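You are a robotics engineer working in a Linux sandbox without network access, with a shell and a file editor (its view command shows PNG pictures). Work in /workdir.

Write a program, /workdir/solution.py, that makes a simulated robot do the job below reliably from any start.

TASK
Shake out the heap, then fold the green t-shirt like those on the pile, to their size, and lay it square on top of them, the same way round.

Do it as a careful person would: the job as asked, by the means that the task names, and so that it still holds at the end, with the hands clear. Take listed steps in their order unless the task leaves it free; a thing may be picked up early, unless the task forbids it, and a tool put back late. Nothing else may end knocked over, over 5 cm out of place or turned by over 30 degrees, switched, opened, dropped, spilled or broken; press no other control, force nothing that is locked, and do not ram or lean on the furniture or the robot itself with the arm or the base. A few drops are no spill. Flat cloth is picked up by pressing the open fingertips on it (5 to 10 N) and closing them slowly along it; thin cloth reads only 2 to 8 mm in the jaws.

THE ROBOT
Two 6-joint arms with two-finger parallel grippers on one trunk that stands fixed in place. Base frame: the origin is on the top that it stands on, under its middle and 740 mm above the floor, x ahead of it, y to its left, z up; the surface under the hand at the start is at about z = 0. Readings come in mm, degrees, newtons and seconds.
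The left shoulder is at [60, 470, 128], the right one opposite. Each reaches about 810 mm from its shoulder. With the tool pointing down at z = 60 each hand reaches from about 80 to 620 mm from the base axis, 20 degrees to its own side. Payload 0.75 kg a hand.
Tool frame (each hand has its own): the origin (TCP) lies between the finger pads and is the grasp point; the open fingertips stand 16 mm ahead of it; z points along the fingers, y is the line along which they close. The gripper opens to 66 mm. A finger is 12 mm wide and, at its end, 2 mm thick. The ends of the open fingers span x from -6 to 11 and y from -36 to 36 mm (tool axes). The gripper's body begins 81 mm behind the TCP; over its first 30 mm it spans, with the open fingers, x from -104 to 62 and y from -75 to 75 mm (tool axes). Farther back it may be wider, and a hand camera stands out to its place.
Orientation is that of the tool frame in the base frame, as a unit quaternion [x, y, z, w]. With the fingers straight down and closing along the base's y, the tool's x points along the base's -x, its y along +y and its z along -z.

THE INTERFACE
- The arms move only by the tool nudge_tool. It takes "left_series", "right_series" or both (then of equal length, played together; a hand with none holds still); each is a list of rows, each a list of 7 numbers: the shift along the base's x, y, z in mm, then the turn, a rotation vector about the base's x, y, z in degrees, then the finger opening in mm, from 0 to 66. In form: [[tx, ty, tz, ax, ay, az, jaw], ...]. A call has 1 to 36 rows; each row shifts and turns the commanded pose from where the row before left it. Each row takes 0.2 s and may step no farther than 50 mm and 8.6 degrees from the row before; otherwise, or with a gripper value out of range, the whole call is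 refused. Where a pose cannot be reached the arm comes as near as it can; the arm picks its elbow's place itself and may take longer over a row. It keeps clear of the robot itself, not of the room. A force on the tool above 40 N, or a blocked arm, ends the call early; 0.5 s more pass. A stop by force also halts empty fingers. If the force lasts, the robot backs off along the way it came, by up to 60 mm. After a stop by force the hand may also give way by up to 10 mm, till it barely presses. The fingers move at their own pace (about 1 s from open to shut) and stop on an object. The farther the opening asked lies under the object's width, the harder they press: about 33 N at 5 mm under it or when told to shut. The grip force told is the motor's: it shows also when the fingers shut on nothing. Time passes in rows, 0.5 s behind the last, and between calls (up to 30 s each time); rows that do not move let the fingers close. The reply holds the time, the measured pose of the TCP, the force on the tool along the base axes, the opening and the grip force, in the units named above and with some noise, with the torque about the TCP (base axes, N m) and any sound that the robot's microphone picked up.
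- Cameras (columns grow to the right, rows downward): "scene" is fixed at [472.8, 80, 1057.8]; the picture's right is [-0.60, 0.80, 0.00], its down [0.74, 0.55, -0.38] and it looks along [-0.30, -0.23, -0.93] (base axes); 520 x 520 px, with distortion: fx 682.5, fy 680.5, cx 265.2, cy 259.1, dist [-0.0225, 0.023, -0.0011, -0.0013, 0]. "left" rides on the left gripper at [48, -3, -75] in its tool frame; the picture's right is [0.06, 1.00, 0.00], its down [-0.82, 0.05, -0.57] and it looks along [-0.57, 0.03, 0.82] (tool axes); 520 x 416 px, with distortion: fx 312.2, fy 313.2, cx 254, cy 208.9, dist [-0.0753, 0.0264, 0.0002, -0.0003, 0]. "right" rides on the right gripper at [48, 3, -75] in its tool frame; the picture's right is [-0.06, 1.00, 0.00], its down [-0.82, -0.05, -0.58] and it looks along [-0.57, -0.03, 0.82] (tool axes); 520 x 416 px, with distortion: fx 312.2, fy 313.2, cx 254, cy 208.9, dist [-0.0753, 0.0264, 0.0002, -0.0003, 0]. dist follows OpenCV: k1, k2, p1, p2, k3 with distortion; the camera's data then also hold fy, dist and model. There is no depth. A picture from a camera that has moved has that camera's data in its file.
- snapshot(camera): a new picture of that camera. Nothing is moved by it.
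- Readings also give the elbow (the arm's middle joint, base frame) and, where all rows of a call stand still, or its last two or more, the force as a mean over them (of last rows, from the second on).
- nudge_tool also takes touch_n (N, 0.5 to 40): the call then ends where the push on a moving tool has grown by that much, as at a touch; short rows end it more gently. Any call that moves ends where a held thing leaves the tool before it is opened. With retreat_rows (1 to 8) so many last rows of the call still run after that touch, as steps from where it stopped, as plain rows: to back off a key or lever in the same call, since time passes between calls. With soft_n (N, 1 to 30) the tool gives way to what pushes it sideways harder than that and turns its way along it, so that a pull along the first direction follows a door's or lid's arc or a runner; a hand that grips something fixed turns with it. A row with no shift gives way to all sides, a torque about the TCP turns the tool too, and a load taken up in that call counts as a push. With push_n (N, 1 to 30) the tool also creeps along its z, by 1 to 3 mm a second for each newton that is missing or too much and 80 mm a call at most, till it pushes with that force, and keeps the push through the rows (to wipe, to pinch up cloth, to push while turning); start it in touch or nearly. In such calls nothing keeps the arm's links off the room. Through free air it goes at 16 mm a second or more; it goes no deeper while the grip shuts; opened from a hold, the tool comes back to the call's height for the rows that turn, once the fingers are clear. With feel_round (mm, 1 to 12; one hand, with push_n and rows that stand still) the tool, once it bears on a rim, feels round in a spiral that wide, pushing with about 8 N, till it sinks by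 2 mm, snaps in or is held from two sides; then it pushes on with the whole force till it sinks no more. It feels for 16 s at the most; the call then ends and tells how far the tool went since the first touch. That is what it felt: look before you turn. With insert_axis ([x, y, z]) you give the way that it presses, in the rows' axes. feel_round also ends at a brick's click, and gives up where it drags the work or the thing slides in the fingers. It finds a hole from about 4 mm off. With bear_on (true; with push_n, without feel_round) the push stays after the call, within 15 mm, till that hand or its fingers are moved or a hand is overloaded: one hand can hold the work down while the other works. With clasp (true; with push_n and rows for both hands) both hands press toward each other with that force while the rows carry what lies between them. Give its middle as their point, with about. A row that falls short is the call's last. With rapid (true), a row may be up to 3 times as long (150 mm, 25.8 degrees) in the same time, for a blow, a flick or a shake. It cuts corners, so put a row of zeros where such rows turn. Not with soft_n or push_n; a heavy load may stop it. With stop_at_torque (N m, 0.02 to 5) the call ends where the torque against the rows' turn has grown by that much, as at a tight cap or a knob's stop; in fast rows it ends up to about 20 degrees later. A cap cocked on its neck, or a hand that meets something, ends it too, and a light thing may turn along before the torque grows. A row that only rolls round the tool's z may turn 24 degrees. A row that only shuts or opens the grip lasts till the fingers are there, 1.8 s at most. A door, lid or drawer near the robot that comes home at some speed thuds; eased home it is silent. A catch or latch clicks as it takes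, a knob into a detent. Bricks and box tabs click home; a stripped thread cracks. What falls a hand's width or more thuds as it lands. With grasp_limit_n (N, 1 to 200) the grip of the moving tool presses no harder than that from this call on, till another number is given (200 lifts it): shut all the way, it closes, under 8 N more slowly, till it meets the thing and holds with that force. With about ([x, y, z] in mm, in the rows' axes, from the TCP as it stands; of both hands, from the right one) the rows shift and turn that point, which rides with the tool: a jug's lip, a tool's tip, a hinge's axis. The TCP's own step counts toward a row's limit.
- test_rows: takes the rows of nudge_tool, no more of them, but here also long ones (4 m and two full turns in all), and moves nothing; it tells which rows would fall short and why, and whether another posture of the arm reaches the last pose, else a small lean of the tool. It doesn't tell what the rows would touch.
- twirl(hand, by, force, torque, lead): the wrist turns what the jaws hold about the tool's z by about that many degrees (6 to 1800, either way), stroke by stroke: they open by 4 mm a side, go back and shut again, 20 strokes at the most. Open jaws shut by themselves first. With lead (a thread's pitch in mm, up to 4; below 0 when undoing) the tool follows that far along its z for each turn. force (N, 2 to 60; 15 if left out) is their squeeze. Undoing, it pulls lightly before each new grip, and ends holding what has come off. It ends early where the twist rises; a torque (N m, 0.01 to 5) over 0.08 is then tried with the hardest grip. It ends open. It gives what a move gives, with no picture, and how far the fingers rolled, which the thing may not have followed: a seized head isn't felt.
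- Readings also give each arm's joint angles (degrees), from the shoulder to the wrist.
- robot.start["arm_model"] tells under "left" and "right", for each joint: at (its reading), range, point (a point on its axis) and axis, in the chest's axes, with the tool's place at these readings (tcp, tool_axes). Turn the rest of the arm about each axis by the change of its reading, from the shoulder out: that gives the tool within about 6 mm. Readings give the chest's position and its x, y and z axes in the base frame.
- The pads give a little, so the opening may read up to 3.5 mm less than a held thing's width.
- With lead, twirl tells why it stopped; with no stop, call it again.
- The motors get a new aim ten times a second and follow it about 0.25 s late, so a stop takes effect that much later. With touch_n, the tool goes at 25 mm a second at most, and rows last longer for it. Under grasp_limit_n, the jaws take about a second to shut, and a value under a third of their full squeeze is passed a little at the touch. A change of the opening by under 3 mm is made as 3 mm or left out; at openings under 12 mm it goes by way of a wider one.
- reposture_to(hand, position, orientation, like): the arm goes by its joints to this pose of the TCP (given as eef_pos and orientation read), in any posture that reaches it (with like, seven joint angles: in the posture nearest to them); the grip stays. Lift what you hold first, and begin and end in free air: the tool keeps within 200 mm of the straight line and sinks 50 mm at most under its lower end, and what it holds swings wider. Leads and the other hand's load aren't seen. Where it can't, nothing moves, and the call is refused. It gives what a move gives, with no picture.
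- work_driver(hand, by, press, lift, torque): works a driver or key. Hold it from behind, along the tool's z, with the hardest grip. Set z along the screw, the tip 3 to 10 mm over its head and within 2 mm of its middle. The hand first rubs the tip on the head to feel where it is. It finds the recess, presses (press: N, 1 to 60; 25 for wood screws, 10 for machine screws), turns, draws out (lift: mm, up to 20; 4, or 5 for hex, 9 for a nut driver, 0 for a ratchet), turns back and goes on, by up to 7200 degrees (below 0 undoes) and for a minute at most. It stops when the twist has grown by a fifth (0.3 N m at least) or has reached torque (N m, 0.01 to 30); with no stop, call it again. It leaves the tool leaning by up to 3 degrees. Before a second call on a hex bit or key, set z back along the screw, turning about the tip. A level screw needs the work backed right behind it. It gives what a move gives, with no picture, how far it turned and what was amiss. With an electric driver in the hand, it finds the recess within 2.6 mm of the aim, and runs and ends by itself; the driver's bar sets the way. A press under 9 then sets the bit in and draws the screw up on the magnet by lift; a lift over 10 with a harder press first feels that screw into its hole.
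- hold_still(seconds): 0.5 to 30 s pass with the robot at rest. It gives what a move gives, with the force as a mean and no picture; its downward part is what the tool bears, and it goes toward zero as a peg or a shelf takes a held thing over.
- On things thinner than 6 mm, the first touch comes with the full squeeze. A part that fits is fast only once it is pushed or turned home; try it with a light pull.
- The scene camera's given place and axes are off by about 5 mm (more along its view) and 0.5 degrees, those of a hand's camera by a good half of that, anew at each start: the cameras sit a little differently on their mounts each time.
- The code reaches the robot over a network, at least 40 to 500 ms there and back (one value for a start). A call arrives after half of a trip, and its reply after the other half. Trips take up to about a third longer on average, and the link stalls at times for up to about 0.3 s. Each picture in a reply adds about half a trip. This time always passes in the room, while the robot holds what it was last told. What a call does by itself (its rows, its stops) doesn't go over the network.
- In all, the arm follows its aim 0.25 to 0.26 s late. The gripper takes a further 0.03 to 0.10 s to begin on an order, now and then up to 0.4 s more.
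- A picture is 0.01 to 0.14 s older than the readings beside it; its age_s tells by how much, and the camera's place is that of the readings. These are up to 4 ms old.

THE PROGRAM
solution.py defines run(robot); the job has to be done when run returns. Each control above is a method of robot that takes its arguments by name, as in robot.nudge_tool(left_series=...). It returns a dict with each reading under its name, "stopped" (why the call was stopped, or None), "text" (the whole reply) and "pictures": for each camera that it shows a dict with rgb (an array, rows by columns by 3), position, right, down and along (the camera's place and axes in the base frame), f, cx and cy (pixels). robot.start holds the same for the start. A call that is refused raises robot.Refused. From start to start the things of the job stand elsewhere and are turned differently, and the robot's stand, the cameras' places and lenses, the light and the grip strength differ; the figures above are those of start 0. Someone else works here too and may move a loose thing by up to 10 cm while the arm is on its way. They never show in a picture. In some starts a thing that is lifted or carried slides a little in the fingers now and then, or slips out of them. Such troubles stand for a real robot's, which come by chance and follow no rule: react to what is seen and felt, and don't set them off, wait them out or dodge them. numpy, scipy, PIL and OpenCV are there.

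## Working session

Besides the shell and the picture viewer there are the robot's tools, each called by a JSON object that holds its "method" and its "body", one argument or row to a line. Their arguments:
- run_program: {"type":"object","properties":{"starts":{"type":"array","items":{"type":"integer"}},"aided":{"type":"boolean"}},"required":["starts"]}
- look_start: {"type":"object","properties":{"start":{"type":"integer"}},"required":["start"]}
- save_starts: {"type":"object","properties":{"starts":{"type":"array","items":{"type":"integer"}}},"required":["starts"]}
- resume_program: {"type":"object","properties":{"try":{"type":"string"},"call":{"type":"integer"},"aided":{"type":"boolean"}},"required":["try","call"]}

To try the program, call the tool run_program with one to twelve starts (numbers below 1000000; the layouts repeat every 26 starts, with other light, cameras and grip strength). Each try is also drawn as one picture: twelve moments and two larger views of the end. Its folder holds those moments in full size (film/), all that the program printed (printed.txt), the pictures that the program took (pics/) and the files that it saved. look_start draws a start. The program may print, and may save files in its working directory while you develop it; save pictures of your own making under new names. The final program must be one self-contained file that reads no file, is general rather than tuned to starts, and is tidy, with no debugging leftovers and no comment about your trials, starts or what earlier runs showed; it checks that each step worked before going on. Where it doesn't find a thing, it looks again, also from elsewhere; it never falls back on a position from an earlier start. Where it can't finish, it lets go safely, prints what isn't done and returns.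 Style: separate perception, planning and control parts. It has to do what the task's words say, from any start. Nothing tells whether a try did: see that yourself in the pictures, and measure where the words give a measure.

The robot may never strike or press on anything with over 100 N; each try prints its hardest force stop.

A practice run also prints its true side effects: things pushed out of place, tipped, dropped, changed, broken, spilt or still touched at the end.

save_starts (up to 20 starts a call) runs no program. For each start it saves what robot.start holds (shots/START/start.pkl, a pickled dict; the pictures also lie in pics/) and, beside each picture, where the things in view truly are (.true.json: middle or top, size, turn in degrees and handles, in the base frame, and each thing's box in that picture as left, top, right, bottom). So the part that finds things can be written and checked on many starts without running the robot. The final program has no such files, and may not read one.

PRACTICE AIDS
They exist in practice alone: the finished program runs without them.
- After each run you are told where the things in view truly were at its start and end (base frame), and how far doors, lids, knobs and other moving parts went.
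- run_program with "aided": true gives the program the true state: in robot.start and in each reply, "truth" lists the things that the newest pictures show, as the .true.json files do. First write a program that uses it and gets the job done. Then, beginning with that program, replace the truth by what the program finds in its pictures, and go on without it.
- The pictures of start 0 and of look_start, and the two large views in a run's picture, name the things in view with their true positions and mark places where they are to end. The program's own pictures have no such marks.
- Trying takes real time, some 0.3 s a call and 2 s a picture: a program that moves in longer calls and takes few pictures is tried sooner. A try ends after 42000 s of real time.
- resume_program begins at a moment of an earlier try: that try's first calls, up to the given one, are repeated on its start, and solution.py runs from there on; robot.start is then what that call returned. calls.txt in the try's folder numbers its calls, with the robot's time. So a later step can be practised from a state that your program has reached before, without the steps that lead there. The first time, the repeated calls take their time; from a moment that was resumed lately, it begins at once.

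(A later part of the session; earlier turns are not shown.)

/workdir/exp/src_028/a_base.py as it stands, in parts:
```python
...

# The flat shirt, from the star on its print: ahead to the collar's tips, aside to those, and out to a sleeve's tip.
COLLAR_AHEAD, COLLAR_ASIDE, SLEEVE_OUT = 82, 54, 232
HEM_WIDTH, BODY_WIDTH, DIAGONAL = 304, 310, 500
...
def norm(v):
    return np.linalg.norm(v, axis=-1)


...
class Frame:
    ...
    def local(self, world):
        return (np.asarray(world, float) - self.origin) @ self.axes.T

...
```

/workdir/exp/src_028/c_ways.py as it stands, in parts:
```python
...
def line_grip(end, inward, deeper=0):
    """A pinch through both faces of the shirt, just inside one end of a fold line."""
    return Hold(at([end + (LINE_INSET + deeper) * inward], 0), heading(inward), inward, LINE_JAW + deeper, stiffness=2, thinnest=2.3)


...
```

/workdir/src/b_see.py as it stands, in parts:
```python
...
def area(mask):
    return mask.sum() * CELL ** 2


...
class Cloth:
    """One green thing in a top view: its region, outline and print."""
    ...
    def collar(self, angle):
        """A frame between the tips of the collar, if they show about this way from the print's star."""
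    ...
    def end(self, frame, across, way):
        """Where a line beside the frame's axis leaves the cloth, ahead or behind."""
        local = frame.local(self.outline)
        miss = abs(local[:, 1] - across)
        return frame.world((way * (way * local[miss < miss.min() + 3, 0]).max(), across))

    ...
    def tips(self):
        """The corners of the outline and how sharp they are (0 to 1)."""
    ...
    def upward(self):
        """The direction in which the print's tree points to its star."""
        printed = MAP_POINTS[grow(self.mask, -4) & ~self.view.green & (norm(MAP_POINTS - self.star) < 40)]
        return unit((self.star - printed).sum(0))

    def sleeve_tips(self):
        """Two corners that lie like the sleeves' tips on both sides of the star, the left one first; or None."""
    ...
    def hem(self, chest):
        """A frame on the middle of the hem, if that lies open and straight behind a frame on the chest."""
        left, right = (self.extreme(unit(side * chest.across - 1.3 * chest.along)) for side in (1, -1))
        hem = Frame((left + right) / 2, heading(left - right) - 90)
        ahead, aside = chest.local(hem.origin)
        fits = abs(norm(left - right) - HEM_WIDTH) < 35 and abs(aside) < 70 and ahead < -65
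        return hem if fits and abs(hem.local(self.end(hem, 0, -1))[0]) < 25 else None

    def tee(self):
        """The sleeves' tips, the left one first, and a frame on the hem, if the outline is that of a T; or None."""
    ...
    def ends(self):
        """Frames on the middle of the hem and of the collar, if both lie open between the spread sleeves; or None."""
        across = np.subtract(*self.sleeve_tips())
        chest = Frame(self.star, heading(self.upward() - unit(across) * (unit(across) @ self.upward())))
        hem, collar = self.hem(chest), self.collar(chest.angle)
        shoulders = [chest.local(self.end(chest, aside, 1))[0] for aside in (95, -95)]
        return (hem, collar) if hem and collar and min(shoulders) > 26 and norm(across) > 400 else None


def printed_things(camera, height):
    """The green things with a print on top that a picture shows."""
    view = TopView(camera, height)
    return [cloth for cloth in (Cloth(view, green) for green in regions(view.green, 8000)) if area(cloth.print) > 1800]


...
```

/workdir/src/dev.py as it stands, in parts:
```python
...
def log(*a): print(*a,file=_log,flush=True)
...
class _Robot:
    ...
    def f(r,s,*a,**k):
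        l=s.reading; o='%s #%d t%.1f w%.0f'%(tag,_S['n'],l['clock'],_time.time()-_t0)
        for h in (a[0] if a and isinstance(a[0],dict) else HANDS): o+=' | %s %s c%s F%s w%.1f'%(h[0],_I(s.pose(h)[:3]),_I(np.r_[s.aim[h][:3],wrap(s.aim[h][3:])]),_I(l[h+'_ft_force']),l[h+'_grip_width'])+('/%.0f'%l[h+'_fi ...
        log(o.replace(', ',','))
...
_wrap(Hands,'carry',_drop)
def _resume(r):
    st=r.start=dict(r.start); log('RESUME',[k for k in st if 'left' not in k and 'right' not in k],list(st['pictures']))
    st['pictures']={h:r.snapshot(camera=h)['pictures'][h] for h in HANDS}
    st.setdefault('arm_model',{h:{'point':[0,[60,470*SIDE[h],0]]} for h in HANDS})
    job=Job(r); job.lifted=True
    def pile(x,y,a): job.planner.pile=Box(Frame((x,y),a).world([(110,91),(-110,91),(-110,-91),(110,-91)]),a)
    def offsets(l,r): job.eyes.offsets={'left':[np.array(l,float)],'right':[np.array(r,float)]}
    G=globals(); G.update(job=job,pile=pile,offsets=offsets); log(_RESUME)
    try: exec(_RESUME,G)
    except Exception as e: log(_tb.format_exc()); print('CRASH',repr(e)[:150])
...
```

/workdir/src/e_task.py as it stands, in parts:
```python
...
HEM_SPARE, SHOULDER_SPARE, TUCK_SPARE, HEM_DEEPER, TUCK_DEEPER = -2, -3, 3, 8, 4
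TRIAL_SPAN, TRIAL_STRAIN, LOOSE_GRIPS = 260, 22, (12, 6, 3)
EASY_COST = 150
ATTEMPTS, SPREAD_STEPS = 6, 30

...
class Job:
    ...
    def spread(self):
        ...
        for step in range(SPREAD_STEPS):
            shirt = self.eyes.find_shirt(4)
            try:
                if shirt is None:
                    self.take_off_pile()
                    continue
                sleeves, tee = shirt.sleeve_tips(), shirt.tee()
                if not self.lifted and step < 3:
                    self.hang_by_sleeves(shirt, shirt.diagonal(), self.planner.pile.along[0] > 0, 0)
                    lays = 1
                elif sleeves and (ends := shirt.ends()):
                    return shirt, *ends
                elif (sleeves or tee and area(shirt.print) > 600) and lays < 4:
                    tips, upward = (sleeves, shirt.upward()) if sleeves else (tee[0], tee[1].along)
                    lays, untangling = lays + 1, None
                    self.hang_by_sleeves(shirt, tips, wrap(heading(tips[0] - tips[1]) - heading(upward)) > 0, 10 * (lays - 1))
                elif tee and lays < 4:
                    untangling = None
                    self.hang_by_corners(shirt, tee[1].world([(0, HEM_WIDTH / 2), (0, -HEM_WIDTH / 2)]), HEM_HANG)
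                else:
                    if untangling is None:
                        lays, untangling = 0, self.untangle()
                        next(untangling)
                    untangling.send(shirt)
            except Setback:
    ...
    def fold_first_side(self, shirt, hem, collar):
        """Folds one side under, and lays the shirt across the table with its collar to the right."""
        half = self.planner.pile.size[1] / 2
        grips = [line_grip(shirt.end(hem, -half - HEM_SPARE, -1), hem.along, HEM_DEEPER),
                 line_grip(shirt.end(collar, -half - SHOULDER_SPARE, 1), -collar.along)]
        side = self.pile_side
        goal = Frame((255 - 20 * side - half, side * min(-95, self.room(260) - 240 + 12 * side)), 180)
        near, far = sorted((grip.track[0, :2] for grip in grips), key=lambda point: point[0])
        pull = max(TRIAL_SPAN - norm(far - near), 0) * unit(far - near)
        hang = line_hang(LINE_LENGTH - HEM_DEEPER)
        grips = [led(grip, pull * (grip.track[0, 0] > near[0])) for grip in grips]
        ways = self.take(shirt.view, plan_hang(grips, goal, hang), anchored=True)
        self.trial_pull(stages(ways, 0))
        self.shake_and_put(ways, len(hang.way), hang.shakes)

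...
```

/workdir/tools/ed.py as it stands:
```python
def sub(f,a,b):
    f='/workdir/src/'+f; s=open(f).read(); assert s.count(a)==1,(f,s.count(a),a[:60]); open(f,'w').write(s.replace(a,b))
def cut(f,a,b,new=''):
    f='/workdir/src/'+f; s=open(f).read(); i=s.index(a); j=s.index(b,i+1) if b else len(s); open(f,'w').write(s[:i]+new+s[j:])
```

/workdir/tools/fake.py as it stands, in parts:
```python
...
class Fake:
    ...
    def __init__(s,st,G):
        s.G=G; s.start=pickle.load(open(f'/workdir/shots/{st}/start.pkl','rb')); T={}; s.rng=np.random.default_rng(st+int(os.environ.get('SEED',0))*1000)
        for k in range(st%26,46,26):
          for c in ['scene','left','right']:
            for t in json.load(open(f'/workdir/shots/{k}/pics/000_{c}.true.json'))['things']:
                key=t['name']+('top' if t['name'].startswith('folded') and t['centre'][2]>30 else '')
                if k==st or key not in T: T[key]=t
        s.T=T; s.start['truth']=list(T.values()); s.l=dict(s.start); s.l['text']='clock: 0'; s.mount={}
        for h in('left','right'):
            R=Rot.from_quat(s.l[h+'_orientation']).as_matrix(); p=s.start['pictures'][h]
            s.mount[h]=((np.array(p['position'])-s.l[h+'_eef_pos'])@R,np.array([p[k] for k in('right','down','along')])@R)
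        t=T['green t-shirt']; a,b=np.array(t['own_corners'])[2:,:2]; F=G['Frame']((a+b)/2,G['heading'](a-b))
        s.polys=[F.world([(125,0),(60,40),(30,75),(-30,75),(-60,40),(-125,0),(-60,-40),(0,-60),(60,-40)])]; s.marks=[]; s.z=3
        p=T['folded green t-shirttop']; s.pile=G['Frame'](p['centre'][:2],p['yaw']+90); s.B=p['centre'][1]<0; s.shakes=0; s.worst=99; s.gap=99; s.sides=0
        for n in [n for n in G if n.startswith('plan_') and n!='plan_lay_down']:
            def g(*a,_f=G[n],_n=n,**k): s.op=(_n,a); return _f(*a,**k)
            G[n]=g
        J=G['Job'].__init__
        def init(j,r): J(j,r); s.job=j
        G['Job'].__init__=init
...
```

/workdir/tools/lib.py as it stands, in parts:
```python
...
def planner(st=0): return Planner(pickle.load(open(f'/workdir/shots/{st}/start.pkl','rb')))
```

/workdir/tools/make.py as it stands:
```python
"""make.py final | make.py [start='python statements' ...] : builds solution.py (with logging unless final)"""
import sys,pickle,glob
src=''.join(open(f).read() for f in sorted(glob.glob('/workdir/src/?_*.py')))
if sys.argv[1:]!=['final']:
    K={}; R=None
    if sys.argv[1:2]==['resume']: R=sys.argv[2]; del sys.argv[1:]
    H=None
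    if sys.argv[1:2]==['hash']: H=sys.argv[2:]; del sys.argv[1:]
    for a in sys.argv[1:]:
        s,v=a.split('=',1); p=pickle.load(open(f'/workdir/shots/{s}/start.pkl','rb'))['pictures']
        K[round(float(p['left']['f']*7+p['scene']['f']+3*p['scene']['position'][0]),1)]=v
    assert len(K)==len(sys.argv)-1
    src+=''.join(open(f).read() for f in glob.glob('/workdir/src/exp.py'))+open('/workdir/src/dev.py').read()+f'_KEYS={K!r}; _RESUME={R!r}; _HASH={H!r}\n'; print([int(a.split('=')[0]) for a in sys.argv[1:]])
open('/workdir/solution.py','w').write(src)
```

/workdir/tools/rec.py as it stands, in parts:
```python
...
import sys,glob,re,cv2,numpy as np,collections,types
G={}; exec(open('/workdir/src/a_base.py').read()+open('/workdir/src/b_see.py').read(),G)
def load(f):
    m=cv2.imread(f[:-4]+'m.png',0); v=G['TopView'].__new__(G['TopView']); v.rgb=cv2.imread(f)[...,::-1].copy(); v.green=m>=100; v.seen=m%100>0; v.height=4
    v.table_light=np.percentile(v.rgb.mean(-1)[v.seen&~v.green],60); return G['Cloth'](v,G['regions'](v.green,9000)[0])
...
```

View /workdir/view/c.png

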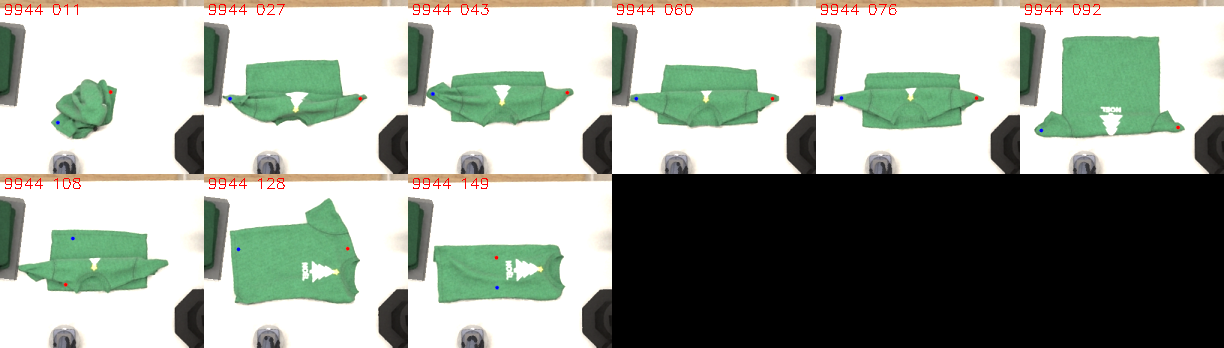

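View /workdir/view/a.png

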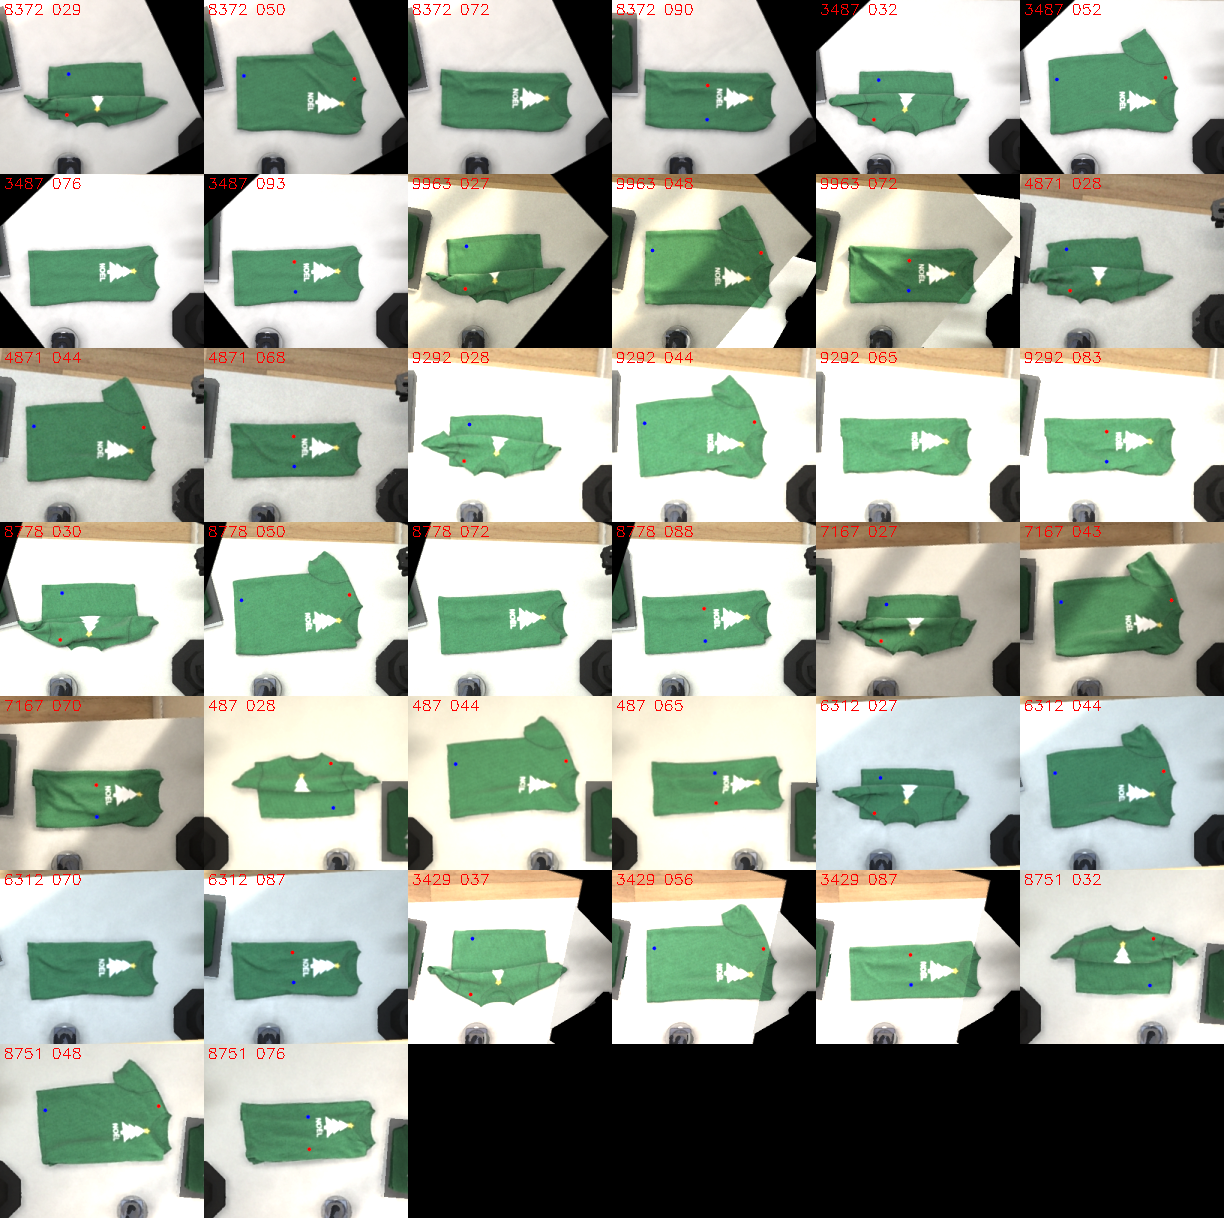

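```bash
cd /workdir/tools; export OMP_NUM_THREADS=1; cat > tent.py <<'E'
import sys,glob,re,numpy as np
from rec import G,load
R=[]
for run in sys.argv[1:]:
    for d in sorted(glob.glob(f'/workdir/runs/{run}_start*')):
        last='start'; k=0; first=True
        for l in open(d+'/log.txt'):
            if l.startswith('STEP'):
                last=l.split()[1]; k=k+1 if last=='hang_by_sleeves' else 0; first&=k>0
            m=re.match(r'LOOK #(\d+) c',l); f=m and f'{d}/look_{int(m[1]):03d}.png'
            if m and last=='hang_by_sleeves' and glob.glob(f[:-4]+'m.png'):
                c=load(f); s=c.sleeve_tips(); t=c.tee()
                if t and c.star is not None:
                    F=G['Frame']((t[0][0]+t[0][1])/2,t[1].angle); e=lambda a,w=1: F.local(c.end(F,a,w))[0]
                    R.append((k,first,f"{run}/{d.split('start')[1]}/{m[1]}",bool(s and c.ends()),G['norm'](t[0][0]-t[0][1]),-e(0,-1),(e(138)+e(-138))/2,min(e(95),e(-95)),(e(54)+e(-54))/2,F.local(c.star)[0]))
for r in sorted(R): print(*r[:4],'span %.0f hem %.0f fold %.0f shoulder %.0f collar %.0f star %.0f'%r[4:])
E
python tent.py 026 028 029
```

```text
1 False 026/10/77 True span 494 hem 126 fold 72 shoulder 71 collar 93 star 10
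1 False 026/13/149 False span 488 hem 88 fold 124 shoulder 125 collar 127 star -7
1 False 026/13/64 True span 486 hem 123 fold 74 shoulder 73 collar 82 star 1
1 False 026/13/99 False span 488 hem 94 fold 114 shoulder 114 collar 115 star -12
1 False 026/6/75 True span 478 hem 128 fold 77 shoulder 93 collar 112 star 31
1 False 026/8/132 True span 486 hem 93 fold 96 shoulder 93 collar 97 star -4
1 False 026/9/58 False span 476 hem 72 fold 117 shoulder 117 collar 119 star 13
1 False 028/28/50 True span 486 hem 112 fold 73 shoulder 81 collar 103 star 23
1 False 028/32/102 True span 484 hem 84 fold 114 shoulder 112 collar 117 star 2
1 False 028/35/109 True span 486 hem 112 fold 82 shoulder 88 collar 102 star 30
1 False 029/9944/108 True span 498 hem 115 fold 81 shoulder 77 collar 91 star 8
1 True 026/10/24 True span 457 hem 98 fold 75 shoulder 72 collar 82 star -27
1 True 026/13/31 True span 474 hem 101 fold 75 shoulder 71 collar 92 star 14
1 True 026/14/25 True span 472 hem 113 fold 76 shoulder 77 collar 101 star 43
1 True 026/15/31 True span 466 hem 151 fold 88 shoulder 104 collar 130 star 68
1 True 026/2/25 True span 480 hem 109 fold 67 shoulder 59 collar 78 star 13
1 True 026/21/24 False span 470 hem 125 fold 61 shoulder 73 collar 87 star 39
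1 True 026/22/31 True span 462 hem 95 fold 80 shoulder 80 collar 111 star 31
1 True 026/23/28 True span 478 hem 126 fold 61 shoulder 77 collar 95 star 28
1 True 026/6/25 False span 464 hem 137 fold 78 shoulder 81 collar 100 star 58
1 True 026/8/25 True span 476 hem 135 fold 72 shoulder 79 collar 95 star 39
1 True 026/9/25 True span 462 hem 137 fold 66 shoulder 74 collar 85 star 18
1 True 028/13/32 True span 456 hem 108 fold 67 shoulder 65 collar 90 star 10
1 True 028/2/28 True span 470 hem 102 fold 68 shoulder 64 collar 76 star 2
1 True 028/21/27 True span 476 hem 113 fold 66 shoulder 77 collar 96 star 38
1 True 028/27/31 False span 462 hem 141 fold 60 shoulder 70 collar 79 star 64
1 True 028/30/27 True span 472 hem 123 fold 66 shoulder 78 collar 96 star 31
1 True 028/31/29 True span 466 hem 116 fold 78 shoulder 94 collar 107 star 42
1 True 028/32/33 False span 442 hem 90 fold 70 shoulder 66 collar 73 star -21
1 True 028/35/28 True span 432 hem 98 fold 66 shoulder 71 collar 74 star 6
1 True 028/8/27 True span 482 hem 128 fold 63 shoulder 69 collar 89 star 35
1 True 029/3429/37 True span 462 hem 129 fold 77 shoulder 93 collar 124 star 47
1 True 029/3487/32 True span 464 hem 94 fold 84 shoulder 85 collar 112 star 33
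1 True 029/487/28 True span 484 hem 116 fold 68 shoulder 75 collar 91 star 25
1 True 029/4871/28 True span 472 hem 120 fold 68 shoulder 72 collar 83 star 27
1 True 029/6312/27 True span 446 hem 90 fold 53 shoulder 83 collar 85 star -24
1 True 029/7167/27 True span 454 hem 90 fold 83 shoulder 81 collar 107 star 38
1 True 029/8372/29 True span 475 hem 119 fold 64 shoulder 69 collar 83 star 32
1 True 029/8751/32 True span 486 hem 126 fold 68 shoulder 78 collar 95 star 39
1 True 029/8778/30 True span 466 hem 128 fold 67 shoulder 75 collar 90 star 41
1 True 029/9292/28 True span 462 hem 104 fold 70 shoulder 67 collar 96 star 21
1 True 029/9944/27 False span 474 hem 121 fold 68 shoulder 74 collar 88 star 43
1 True 029/9963/27 True span 462 hem 120 fold 70 shoulder 75 collar 95 star 33
2 False 026/13/115 True span 488 hem 92 fold 119 shoulder 119 collar 121 star -10
2 False 026/13/165 True span 484 hem 90 fold 122 shoulder 122 collar 125 star -12
2 False 026/9/73 True span 482 hem 86 fold 102 shoulder 100 collar 104 star -1
2 True 026/21/40 True span 486 hem 93 fold 83 shoulder 85 collar 107 star 29
2 True 026/6/41 True span 482 hem 125 fold 74 shoulder 85 collar 103 star 36
2 True 028/27/47 True span 484 hem 95 fold 91 shoulder 97 collar 117 star 38
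2 True 028/32/49 False span 484 hem 95 fold 44 shoulder 76 collar 86 star -7
2 True 029/9944/43 False span 486 hem 94 fold 65 shoulder 65 collar 70 star -32
3 True 026/24/56 True span 474 hem 92 fold 85 shoulder 84 collar 88 star -22
3 True 028/32/65 True span 480 hem 87 fold 103 shoulder 102 collar 107 star -1
3 True 029/9944/60 False span 494 hem 84 fold 90 shoulder 105 collar 112 star 0
4 True 029/9944/76 False span 498 hem 96 fold 82 shoulder 86 collar 88 star 4
```

```bash
cd /workdir/tools; export OMP_NUM_THREADS=1; python - <<'E'
from ed import *
sub('b_see.py','''        return (hem, collar) if hem and collar and min(shoulders) > 26 and norm(across) > 400 else None''','''        return (hem, collar) if hem and collar and 26 < min(shoulders) <= max(shoulders) < 82 and norm(across) > 400 else None''')
sub('a_base.py','''# The flat shirt, from the star on its print: ahead to the collar's tips, aside to those, and out to a sleeve's tip.
COLLAR_AHEAD, COLLAR_ASIDE, SLEEVE_OUT = 82, 54, 232''','''# The flat shirt, measured from the star on its print to the tips of its collar, its shoulders and its sleeves' tips.
COLLAR_AHEAD, COLLAR_ASIDE, SHOULDER_AHEAD, SLEEVE_OUT = 82, 54, 64, 232''')
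sub('e_task.py','''        grips = [line_grip(shirt.end(hem, -half - HEM_SPARE, -1), hem.along, HEM_DEEPER),
                 line_grip(shirt.end(collar, -half - SHOULDER_SPARE, 1), -collar.along)]
''','''        shoulder = shirt.end(collar, -half - SHOULDER_SPARE, 1)
        shoulder -= max((shoulder - shirt.star) @ collar.along - SHOULDER_AHEAD, 0) * collar.along
        grips = [line_grip(shirt.end(hem, -half - HEM_SPARE, -1), hem.along, HEM_DEEPER), line_grip(shoulder, -collar.along)]
''')
sub('e_task.py','''self.planner.pile.along[0] > 0, 0)
                    lays = 1
''','''self.planner.pile.along[0] > 0, 0)
''')
sub('e_task.py','''                elif (sleeves or tee and area(shirt.print) > 600) and lays < 4:''','''                elif (sleeves or tee and area(shirt.print) > 600) and lays < len(LAY_HEIGHTS):''')
sub('e_task.py','''> 0, 10 * (lays - 1))
                elif tee and lays < 4:''','''> 0, LAY_HEIGHTS[lays - 1])
                elif tee and lays < len(LAY_HEIGHTS):''')
sub('e_task.py','EASY_COST = 150\n','LAY_HEIGHTS = -10, -28, 8, -20, 0\nEASY_COST = 150\n')
sub('dev.py','def _resume(r):','''_FORCE=0
_ends=Cloth.ends
def _e(s):
    global _FORCE
    r=_ends(s); log('     ends',bool(r),'forced' if _FORCE else '')
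    if _FORCE: _FORCE-=1; return None
    return r
Cloth.ends=_e
def _resume(r):''')
s=open('fake.py').read().replace("s.start['truth']=list(T.values())","s.start['truth']=list(T.values()) if os.environ.get('AID') else None"); open('fake.py','w').write(s)
E
python rec.py 024 026 028 029 | grep by_sleeves; python make.py hash 'STACK_STRETCH=4' 'STACK_STRETCH=8' 'STACK_STRETCH=4;_FORCE=1;LAY_HEIGHTS=-28,-10,8' 'STACK_STRETCH=8;_FORCE=1;LAY_HEIGHTS=-14,-28,8';  (timeout 500 python fake.py 3 4 & AID=1 timeout 500 python fake.py 19 5; wait) 2>&1 | tail -12
```

```text
('hang_by_sleeves', '-', '-', '-') 1 28/29/57
('hang_by_sleeves', '-', 'tee', 'print') 1 26/24/24
('hang_by_sleeves', 'ends', '-', 'print') 2 24/7/25 28/33/44
('hang_by_sleeves', 'ends', 'tee', '-') 1 26/13/115
('hang_by_sleeves', 'ends', 'tee', 'print') 49 24/14/24 24/11/26 24/22/31 24/10/24 24/4/25 24/8/40 24/18/26
('hang_by_sleeves', 'sleeves', '-', 'print') 1 26/24/40
('hang_by_sleeves', 'sleeves', 'tee', '-') 3 26/8/132 26/13/99 26/13/149
('hang_by_sleeves', 'sleeves', 'tee', 'print') 15 24/8/25 24/21/24 26/9/58 26/9/73 26/6/25 26/21/24 28/27/31
[]
19 t 127 cpu 21 slack -4 gap 32 plan_stacking []
3 t 184 cpu 25 slack -12 gap 34 pushed ['FAKE slack left -12.0 [376. 421.  10. -84.  -0.   0.]', 'FAKE slack left -12.0 [387. 161.   9. -91.   0. -22.]']
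5 t 149 cpu 22 slack 3 gap 36 plan_stacking []
4 t 190 cpu 29 slack -12 gap 20 pushed ['FAKE slack left -12.0 [328. 389.  10. -74.  -0.  11.]', 'FAKE slack left -12.0 [387. 153.  10. -77.  -0. -11.]']
```

```bash
cd /workdir/tools; export OMP_NUM_THREADS=1; python - <<'E'
from ed import *
cut('b_see.py','''        shoulders = [chest.local(self.end(chest, aside, 1))[0] for aside in (95, -95)]''','''

def printed_things''','''        if hem and collar and norm(across) > 400:
            low, high = sorted(chest.local(self.end(chest, aside, 1))[0] for aside in (95, -95))
            if 26 < low < chest.local(collar.origin)[0] - 6 and high < 82:
                return hem, collar
        return None
''')
E
python rec.py 024 026 028 029 | grep by_sleeves; python make.py hash 'STACK_STRETCH=4' 'STACK_STRETCH=8' 'STACK_STRETCH=4;_FORCE=1;LAY_HEIGHTS=-28,-10,8' 'STACK_STRETCH=8;_FORCE=1;LAY_HEIGHTS=-14,-28,8';  (timeout 500 python fake.py 3 & AID=1 timeout 500 python fake.py 19; wait) 2>&1 | tail -12; python - <<'E'
import random; random.seed(6)
print([26*random.randrange(4,400)+l for l in (0,1,4,6,7,11,14,18,22,24,25,20)])
E
```

```text
('hang_by_sleeves', '-', '-', '-') 1 28/29/57
('hang_by_sleeves', '-', 'tee', 'print') 1 26/24/24
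('hang_by_sleeves', 'ends', '-', 'print') 2 24/7/25 28/33/44
('hang_by_sleeves', 'ends', 'tee', '-') 1 26/13/115
('hang_by_sleeves', 'ends', 'tee', 'print') 49 24/14/24 24/11/26 24/22/31 24/10/24 24/4/25 24/8/40 24/18/26
('hang_by_sleeves', 'sleeves', '-', 'print') 1 26/24/40
('hang_by_sleeves', 'sleeves', 'tee', '-') 3 26/8/132 26/13/99 26/13/149
('hang_by_sleeves', 'sleeves', 'tee', 'print') 15 24/8/25 24/21/24 26/9/58 26/9/73 26/6/25 26/21/24 28/27/31
[]
19 t 127 cpu 23 slack -4 gap 32 plan_stacking []
3 t 184 cpu 28 slack -12 gap 34 pushed ['FAKE slack left -12.0 [376. 421.  10. -84.  -0.   0.]', 'FAKE slack left -12.0 [387. 161.   9. -91.   0. -22.]']
[7722, 1171, 6556, 10250, 3569, 583, 118, 2046, 8940, 7928, 6369, 10212]
```

```bash
cd /workdir/tools; python - <<'E'
from rec import *
c=load('/workdir/runs/026_start13/look_115.png'); h,k=c.ends(); print(c.star,c.upward(),h.origin,h.angle,k.origin,k.angle,c.sleeve_tips())
im=cv2.imread('/workdir/runs/026_start13/look_115.png')
for p in (c.star,h.origin,k.origin): cv2.circle(im,tuple(np.round((p-G['MAP_CORNER'])/2).astype(int)),2,(0,0,255),-1)
cv2.imwrite('/workdir/view/c.png',cv2.resize(np.ascontiguousarray(im[90:390,130:320].transpose(1,0,2)[::-1,::-1]),None,fx=2,fy=2))
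E
```

```text
[202.25       -66.66666667] [-0.99993971 -0.01098113] [329.66666667 -53.5       ] -178.6043656262196 [115.         -58.92105263] 179.06080905426444 [array([216., 188.]), array([ 208., -300.])]
```

View /workdir/view/c.png

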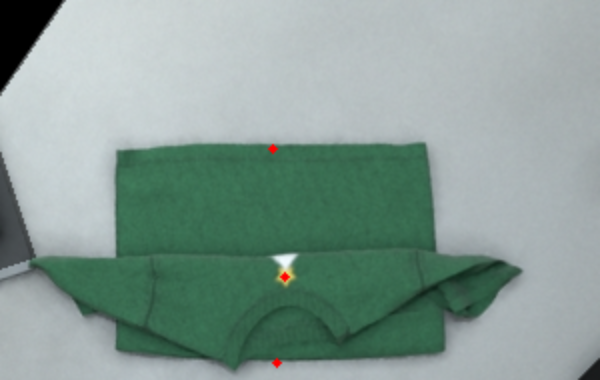

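```bash
cd /workdir/tools; export OMP_NUM_THREADS=1; python - <<'E'
from ed import *
sub('b_see.py','and high < 82','and high < 76')
sub('a_base.py','82, 54, 64, 232','82, 54, 62, 232')
E
python rec.py 024 026 028 029 | grep by_sleeves | cut -c1-70; python make.py hash 'STACK_STRETCH=4' 'STACK_STRETCH=8' 'STACK_STRETCH=4;_FORCE=1;LAY_HEIGHTS=-30,-10,8' 'STACK_STRETCH=8;_FORCE=1;LAY_HEIGHTS=-16,-30,8';  (timeout 500 python fake.py 3 & AID=1 timeout 500 python fake.py 19; wait) 2>&1 | tail -12
```

```text
('hang_by_sleeves', '-', '-', '-') 1 28/29/57
('hang_by_sleeves', '-', 'tee', 'print') 1 26/24/24
('hang_by_sleeves', 'ends', '-', 'print') 2 24/7/25 28/33/44
('hang_by_sleeves', 'ends', 'tee', 'print') 47 24/14/24 24/11/26 24/22
('hang_by_sleeves', 'sleeves', '-', 'print') 1 26/24/40
('hang_by_sleeves', 'sleeves', 'tee', '-') 4 26/8/132 26/13/99 26/13/1
('hang_by_sleeves', 'sleeves', 'tee', 'print') 17 24/8/25 24/21/24 26/
[]
19 t 127 cpu 24 slack -4 gap 32 plan_stacking []
3 t 184 cpu 29 slack -12 gap 34 pushed ['FAKE slack left -12.0 [376. 421.  10. -84.  -0.   0.]', 'FAKE slack left -12.0 [387. 161.   9. -91.   0. -22.]']
```

{"method": "run_program", "body": {
  "starts": [7722,1171,6556,10250,3569,583,118,2046,8940,7928,6369,10212],
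  "aided": true
}}

```text
start 7722: the program ran to its end; ended at 228 s after 124 calls; force stops 0; side effects: none; picture: runs/030_start7722/film.png
truly, at the start (base frame, mm): green t-shirt middle [253.0, -191.0, 32.0], its own corners (two of the hem, then the upper outer ends) [[330.0, -173.0, 1.0], [260.0, -194.0, 1.0], [187.0, -102.0, 1.0], [320.0, -257.0, 1.0]], the middle of its top edge [167.0, -183.0, 5.0], 20% lying open; folded green t-shirt middle [375.0, 288.0, 39.0], turned 100.0 degrees; folded green t-shirt middle [364.0, 276.0, 18.0], turned 98.0 degrees; pile board middle [370.0, 282.0, 4.0], turned 99.0 degrees
truly, at the end (base frame, mm): green t-shirt middle [391.0, 299.0, 66.0], its own corners (two of the hem, then the upper outer ends) [[293.0, 250.0, 55.0], [308.0, 335.0, 61.0], [361.0, 285.0, 58.0], [347.0, 333.0, 81.0]], the middle of its top edge [294.0, 261.0, 54.0], 27% lying open; folded green t-shirt middle [379.0, 293.0, 39.0], turned 99.0 degrees; folded green t-shirt middle [367.0, 283.0, 18.0], turned 96.0 degrees; pile board middle [374.0, 287.0, 4.0], turned 97.0 degrees

start 1171: the program ran to its end; ended at 249 s after 123 calls; force stops 0; side effects: none; picture: runs/030_start1171/film.png
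truly, at the start (base frame, mm): green t-shirt middle [160.0, 97.0, 32.0], its own corners (two of the hem, then the upper outer ends) [[81.0, 105.0, 1.0], [154.0, 101.0, 1.0], [193.0, -8.0, 1.0], [118.0, 181.0, 1.0]], the middle of its top edge [239.0, 61.0, 5.0], 21% lying open; advent wreath leaflet middle [307.0, -836.0, 93.0], turned -88.0 degrees; folded green t-shirt middle [80.0, -240.0, 39.0], turned -100.0 degrees; folded green t-shirt middle [90.0, -241.0, 18.0], turned -103.0 degrees; pile board middle [86.0, -236.0, 4.0], turned -101.0 degrees
truly, at the end (base frame, mm): green t-shirt middle [245.0, 129.0, 22.0], its own corners (two of the hem, then the upper outer ends) [[175.0, 51.0, 2.0], [167.0, -9.0, 3.0], [245.0, 135.0, 26.0], [251.0, 105.0, 1.0]], the middle of its top edge [308.0, 102.0, 27.0], 23% lying open; folded green t-shirt middle [80.0, -240.0, 39.0], turned -100.0 degrees; folded green t-shirt middle [90.0, -241.0, 18.0], turned -103.0 degrees; pile board middle [86.0, -236.0, 4.0], turned -101.0 degrees; advent wreath leaflet middle [307.0, -836.0, 93.0], turned -88.0 degrees
Starting over: the shirt does not lie neatly on the pile
Not done: dev time limit

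start 6556: the program ran to its end; ended at 254 s after 133 calls; force stops 0; side effects: none; picture: runs/030_start6556/film.png
truly, at the start (base frame, mm): green t-shirt middle [176.0, -69.0, 32.0], its own corners (two of the hem, then the upper outer ends) [[249.0, -99.0, 1.0], [181.0, -75.0, 1.0], [175.0, 42.0, 1.0], [192.0, -162.0, 1.0]], the middle of its top edge [111.0, -11.0, 5.0], 20% lying open; folded green t-shirt middle [312.0, 275.0, 39.0], turned 109.0 degrees; folded green t-shirt middle [303.0, 267.0, 18.0], turned 106.0 degrees; pile board middle [308.0, 269.0, 4.0], turned 107.0 degrees
truly, at the end (base frame, mm): green t-shirt middle [312.0, 291.0, 67.0], its own corners (two of the hem, then the upper outer ends) [[256.0, 226.0, 59.0], [218.0, 324.0, 56.0], [293.0, 279.0, 67.0], [257.0, 286.0, 83.0]], the middle of its top edge [201.0, 252.0, 51.0], 27% lying open; folded green t-shirt middle [310.0, 284.0, 39.0], turned 110.0 degrees; folded green t-shirt middle [302.0, 277.0, 18.0], turned 107.0 degrees; pile board middle [307.0, 278.0, 4.0], turned 109.0 degrees

start 10250: the program ran to its end; ended at 267 s after 120 calls; force stops 0; side effects: none; picture: runs/030_start10250/film.png
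truly, at the start (base frame, mm): green t-shirt middle [230.0, -170.0, 32.0], its own corners (two of the hem, then the upper outer ends) [[309.0, -176.0, 1.0], [237.0, -175.0, 1.0], [195.0, -66.0, 1.0], [274.0, -254.0, 1.0]], the middle of its top edge [150.0, -136.0, 5.0], 21% lying open; folded green t-shirt middle [288.0, 268.0, 39.0], turned 112.0 degrees; folded green t-shirt middle [280.0, 257.0, 18.0], turned 109.0 degrees; pile board middle [285.0, 261.0, 4.0], turned 110.0 degrees
truly, at the end (base frame, mm): green t-shirt middle [300.0, 263.0, 65.0], its own corners (two of the hem, then the upper outer ends) [[273.0, 184.0, 54.0], [194.0, 284.0, 58.0], [268.0, 243.0, 65.0], [251.0, 243.0, 75.0]], the middle of its top edge [206.0, 206.0, 58.0], 29% lying open; folded green t-shirt middle [291.0, 267.0, 39.0], turned 115.0 degrees; folded green t-shirt middle [281.0, 258.0, 18.0], turned 110.0 degrees; pile board middle [284.0, 264.0, 4.0], turned 110.0 degrees

start 3569: the program ran to its end; ended at 299 s after 148 calls; force stops 0; side effects: none; picture: runs/030_start3569/film.png
truly, at the start (base frame, mm): green t-shirt middle [193.0, 193.0, 32.0], its own corners (two of the hem, then the upper outer ends) [[126.0, 152.0, 1.0], [186.0, 193.0, 1.0], [284.0, 130.0, 1.0], [109.0, 235.0, 1.0]], the middle of its top edge [278.0, 213.0, 5.0], 20% lying open; folded green t-shirt middle [202.0, -261.0, 39.0], turned -96.0 degrees; folded green t-shirt middle [212.0, -261.0, 18.0], turned -98.0 degrees; pile board middle [208.0, -257.0, 4.0], turned -97.0 degrees
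truly, at the end (base frame, mm): green t-shirt middle [200.0, 77.0, 9.0], its own corners (two of the hem, then the upper outer ends) [[357.0, 220.0, 2.0], [112.0, 329.0, 13.0], [280.0, 64.0, 8.0], [312.0, -101.0, 1.0]], the middle of its top edge [155.0, -97.0, 2.0], 57% lying open; folded green t-shirt middle [202.0, -261.0, 39.0], turned -96.0 degrees; folded green t-shirt middle [212.0, -261.0, 18.0], turned -98.0 degrees; pile board middle [208.0, -257.0, 4.0], turned -97.0 degrees; advent wreath leaflet middle [470.0, -788.0, 93.0], turned -83.0 degrees
Starting over: the shirt does not lie neatly on the pile
Not done: dev time limit

start 583: the program ran to its end; ended at 226 s after 116 calls; force stops 0; side effects: none; picture: runs/030_start583/film.png
truly, at the start (base frame, mm): green t-shirt middle [201.0, -49.0, 32.0], its own corners (two of the hem, then the upper outer ends) [[278.0, -31.0, 1.0], [208.0, -51.0, 1.0], [136.0, 40.0, 1.0], [268.0, -116.0, 1.0]], the middle of its top edge [114.0, -40.0, 5.0], 20% lying open; folded green t-shirt middle [329.0, 367.0, 39.0], turned 75.0 degrees; folded green t-shirt middle [320.0, 366.0, 18.0], turned 73.0 degrees; pile board middle [323.0, 364.0, 4.0], turned 74.0 degrees
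truly, at the end (base frame, mm): green t-shirt middle [333.0, 359.0, 68.0], its own corners (two of the hem, then the upper outer ends) [[232.0, 322.0, 57.0], [265.0, 411.0, 67.0], [317.0, 336.0, 73.0], [305.0, 411.0, 79.0]], the middle of its top edge [236.0, 384.0, 51.0], 26% lying open; folded green t-shirt middle [325.0, 351.0, 39.0], turned 82.0 degrees; folded green t-shirt middle [315.0, 370.0, 18.0], turned 77.0 degrees; pile board middle [320.0, 369.0, 4.0], turned 79.0 degrees

start 118: the program ran to its end; ended at 242 s after 127 calls; force stops 0; side effects: none; picture: runs/030_start118/film.png
truly, at the start (base frame, mm): green t-shirt middle [297.0, -177.0, 32.0], its own corners (two of the hem, then the upper outer ends) [[372.0, -205.0, 1.0], [302.0, -183.0, 1.0], [292.0, -67.0, 1.0], [316.0, -269.0, 1.0]], the middle of its top edge [230.0, -122.0, 5.0], 21% lying open; folded green t-shirt middle [329.0, 338.0, 39.0], turned 113.0 degrees; folded green t-shirt middle [322.0, 331.0, 18.0], turned 111.0 degrees; pile board middle [326.0, 332.0, 4.0], turned 112.0 degrees
truly, at the end (base frame, mm): green t-shirt middle [336.0, 336.0, 67.0], its own corners (two of the hem, then the upper outer ends) [[296.0, 274.0, 53.0], [252.0, 327.0, 53.0], [316.0, 315.0, 62.0], [259.0, 323.0, 69.0]], the middle of its top edge [226.0, 286.0, 45.0], 28% lying open; folded green t-shirt middle [338.0, 329.0, 39.0], turned 115.0 degrees; folded green t-shirt middle [327.0, 332.0, 18.0], turned 112.0 degrees; pile board middle [327.0, 338.0, 4.0], turned 111.0 degrees

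start 2046: the program ran to its end; ended at 285 s after 114 calls; force stops 0; side effects: none; picture: runs/030_start2046/film.png
truly, at the start (base frame, mm): green t-shirt middle [220.0, -56.0, 32.0], its own corners (two of the hem, then the upper outer ends) [[296.0, -80.0, 1.0], [225.0, -62.0, 1.0], [209.0, 54.0, 1.0], [244.0, -147.0, 1.0]], the middle of its top edge [150.0, -5.0, 5.0], 21% lying open; folded green t-shirt middle [316.0, 279.0, 39.0], turned 106.0 degrees; folded green t-shirt middle [307.0, 270.0, 18.0], turned 103.0 degrees; pile board middle [312.0, 273.0, 4.0], turned 105.0 degrees
truly, at the end (base frame, mm): green t-shirt middle [250.0, -107.0, 7.0], its own corners (two of the hem, then the upper outer ends) [[317.0, -192.0, 2.0], [432.0, 88.0, 4.0], [134.0, 98.0, 10.0], [248.0, -326.0, 25.0]], the middle of its top edge [169.0, -154.0, 18.0], 70% lying open; folded green t-shirt middle [316.0, 278.0, 39.0], turned 106.0 degrees; folded green t-shirt middle [307.0, 270.0, 18.0], turned 103.0 degrees; pile board middle [312.0, 273.0, 4.0], turned 105.0 degrees
Not done: dev time limit

start 8940: the program ran to its end; ended at 258 s after 141 calls; force stops 0; side effects: none; picture: runs/030_start8940/film.png
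truly, at the start (base frame, mm): green t-shirt middle [231.0, -160.0, 32.0], its own corners (two of the hem, then the upper outer ends) [[311.0, -158.0, 1.0], [238.0, -164.0, 1.0], [185.0, -60.0, 1.0], [284.0, -239.0, 1.0]], the middle of its top edge [148.0, -135.0, 5.0], 20% lying open; folded green t-shirt middle [408.0, 308.0, 39.0], turned 87.0 degrees; folded green t-shirt middle [398.0, 305.0, 18.0], turned 84.0 degrees; pile board middle [403.0, 303.0, 4.0], turned 85.0 degrees
truly, at the end (base frame, mm): green t-shirt middle [406.0, 303.0, 68.0], its own corners (two of the hem, then the upper outer ends) [[319.0, 239.0, 53.0], [357.0, 367.0, 62.0], [380.0, 313.0, 80.0], [365.0, 303.0, 65.0]], the middle of its top edge [293.0, 321.0, 50.0], 28% lying open; folded green t-shirt middle [410.0, 300.0, 39.0], turned 85.0 degrees; folded green t-shirt middle [400.0, 300.0, 18.0], turned 82.0 degrees; pile board middle [403.0, 297.0, 4.0], turned 83.0 degrees

start 7928: the program ran to its end; ended at 260 s after 124 calls; force stops 0; side effects: none; picture: runs/030_start7928/film.png
truly, at the start (base frame, mm): green t-shirt middle [128.0, -160.0, 32.0], its own corners (two of the hem, then the upper outer ends) [[206.0, -174.0, 1.0], [133.0, -165.0, 1.0], [102.0, -53.0, 1.0], [164.0, -247.0, 1.0]], the middle of its top edge [51.0, -119.0, 5.0], 21% lying open; folded green t-shirt middle [363.0, 242.0, 39.0], turned 82.0 degrees; folded green t-shirt middle [353.0, 241.0, 18.0], turned 80.0 degrees; pile board middle [357.0, 238.0, 4.0], turned 81.0 degrees
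truly, at the end (base frame, mm): green t-shirt middle [368.0, 246.0, 67.0], its own corners (two of the hem, then the upper outer ends) [[295.0, 158.0, 51.0], [304.0, 322.0, 58.0], [317.0, 257.0, 63.0], [301.0, 263.0, 66.0]], the middle of its top edge [253.0, 267.0, 51.0], 29% lying open; folded green t-shirt middle [363.0, 241.0, 39.0], turned 83.0 degrees; folded green t-shirt middle [353.0, 240.0, 18.0], turned 80.0 degrees; pile board middle [357.0, 238.0, 4.0], turned 81.0 degrees

start 6369: the program ran to its end; ended at 231 s after 114 calls; force stops 0; side effects: none; picture: runs/030_start6369/film.png
truly, at the start (base frame, mm): green t-shirt middle [190.0, -146.0, 32.0], its own corners (two of the hem, then the upper outer ends) [[266.0, -122.0, 1.0], [198.0, -148.0, 1.0], [119.0, -62.0, 1.0], [262.0, -207.0, 1.0]], the middle of its top edge [103.0, -144.0, 5.0], 21% lying open; folded green t-shirt middle [372.0, 315.0, 39.0], turned 95.0 degrees; folded green t-shirt middle [360.0, 308.0, 18.0], turned 92.0 degrees; pile board middle [367.0, 310.0, 4.0], turned 94.0 degrees
truly, at the end (base frame, mm): green t-shirt middle [367.0, 319.0, 67.0], its own corners (two of the hem, then the upper outer ends) [[282.0, 289.0, 61.0], [293.0, 367.0, 58.0], [318.0, 309.0, 60.0], [325.0, 344.0, 87.0]], the middle of its top edge [261.0, 312.0, 51.0], 26% lying open; folded green t-shirt middle [368.0, 315.0, 39.0], turned 92.0 degrees; folded green t-shirt middle [358.0, 311.0, 18.0], turned 90.0 degrees; pile board middle [362.0, 311.0, 4.0], turned 91.0 degrees

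start 10212: the program ran to its end; ended at 350 s after 154 calls; force stops 0; side effects: none; picture: runs/030_start10212/film.png
truly, at the start (base frame, mm): green t-shirt middle [199.0, -159.0, 32.0], its own corners (two of the hem, then the upper outer ends) [[278.0, -156.0, 1.0], [206.0, -163.0, 1.0], [152.0, -60.0, 1.0], [252.0, -237.0, 1.0]], the middle of its top edge [116.0, -135.0, 5.0], 21% lying open; folded green t-shirt middle [341.0, 348.0, 39.0], turned 108.0 degrees; folded green t-shirt middle [331.0, 335.0, 18.0], turned 105.0 degrees; pile board middle [337.0, 342.0, 4.0], turned 107.0 degrees
truly, at the end (base frame, mm): green t-shirt middle [245.0, -171.0, 16.0], its own corners (two of the hem, then the upper outer ends) [[347.0, -220.0, 13.0], [278.0, -393.0, 21.0], [220.0, -109.0, 37.0], [259.0, 12.0, 8.0]], the middle of its top edge [247.0, -16.0, 25.0], 40% lying open; folded green t-shirt middle [338.0, 356.0, 39.0], turned 105.0 degrees; folded green t-shirt middle [327.0, 350.0, 18.0], turned 103.0 degrees; pile board middle [333.0, 358.0, 4.0], turned 105.0 degrees
Starting over: the shirt does not lie neatly on the pile
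Not done: dev time limit
```

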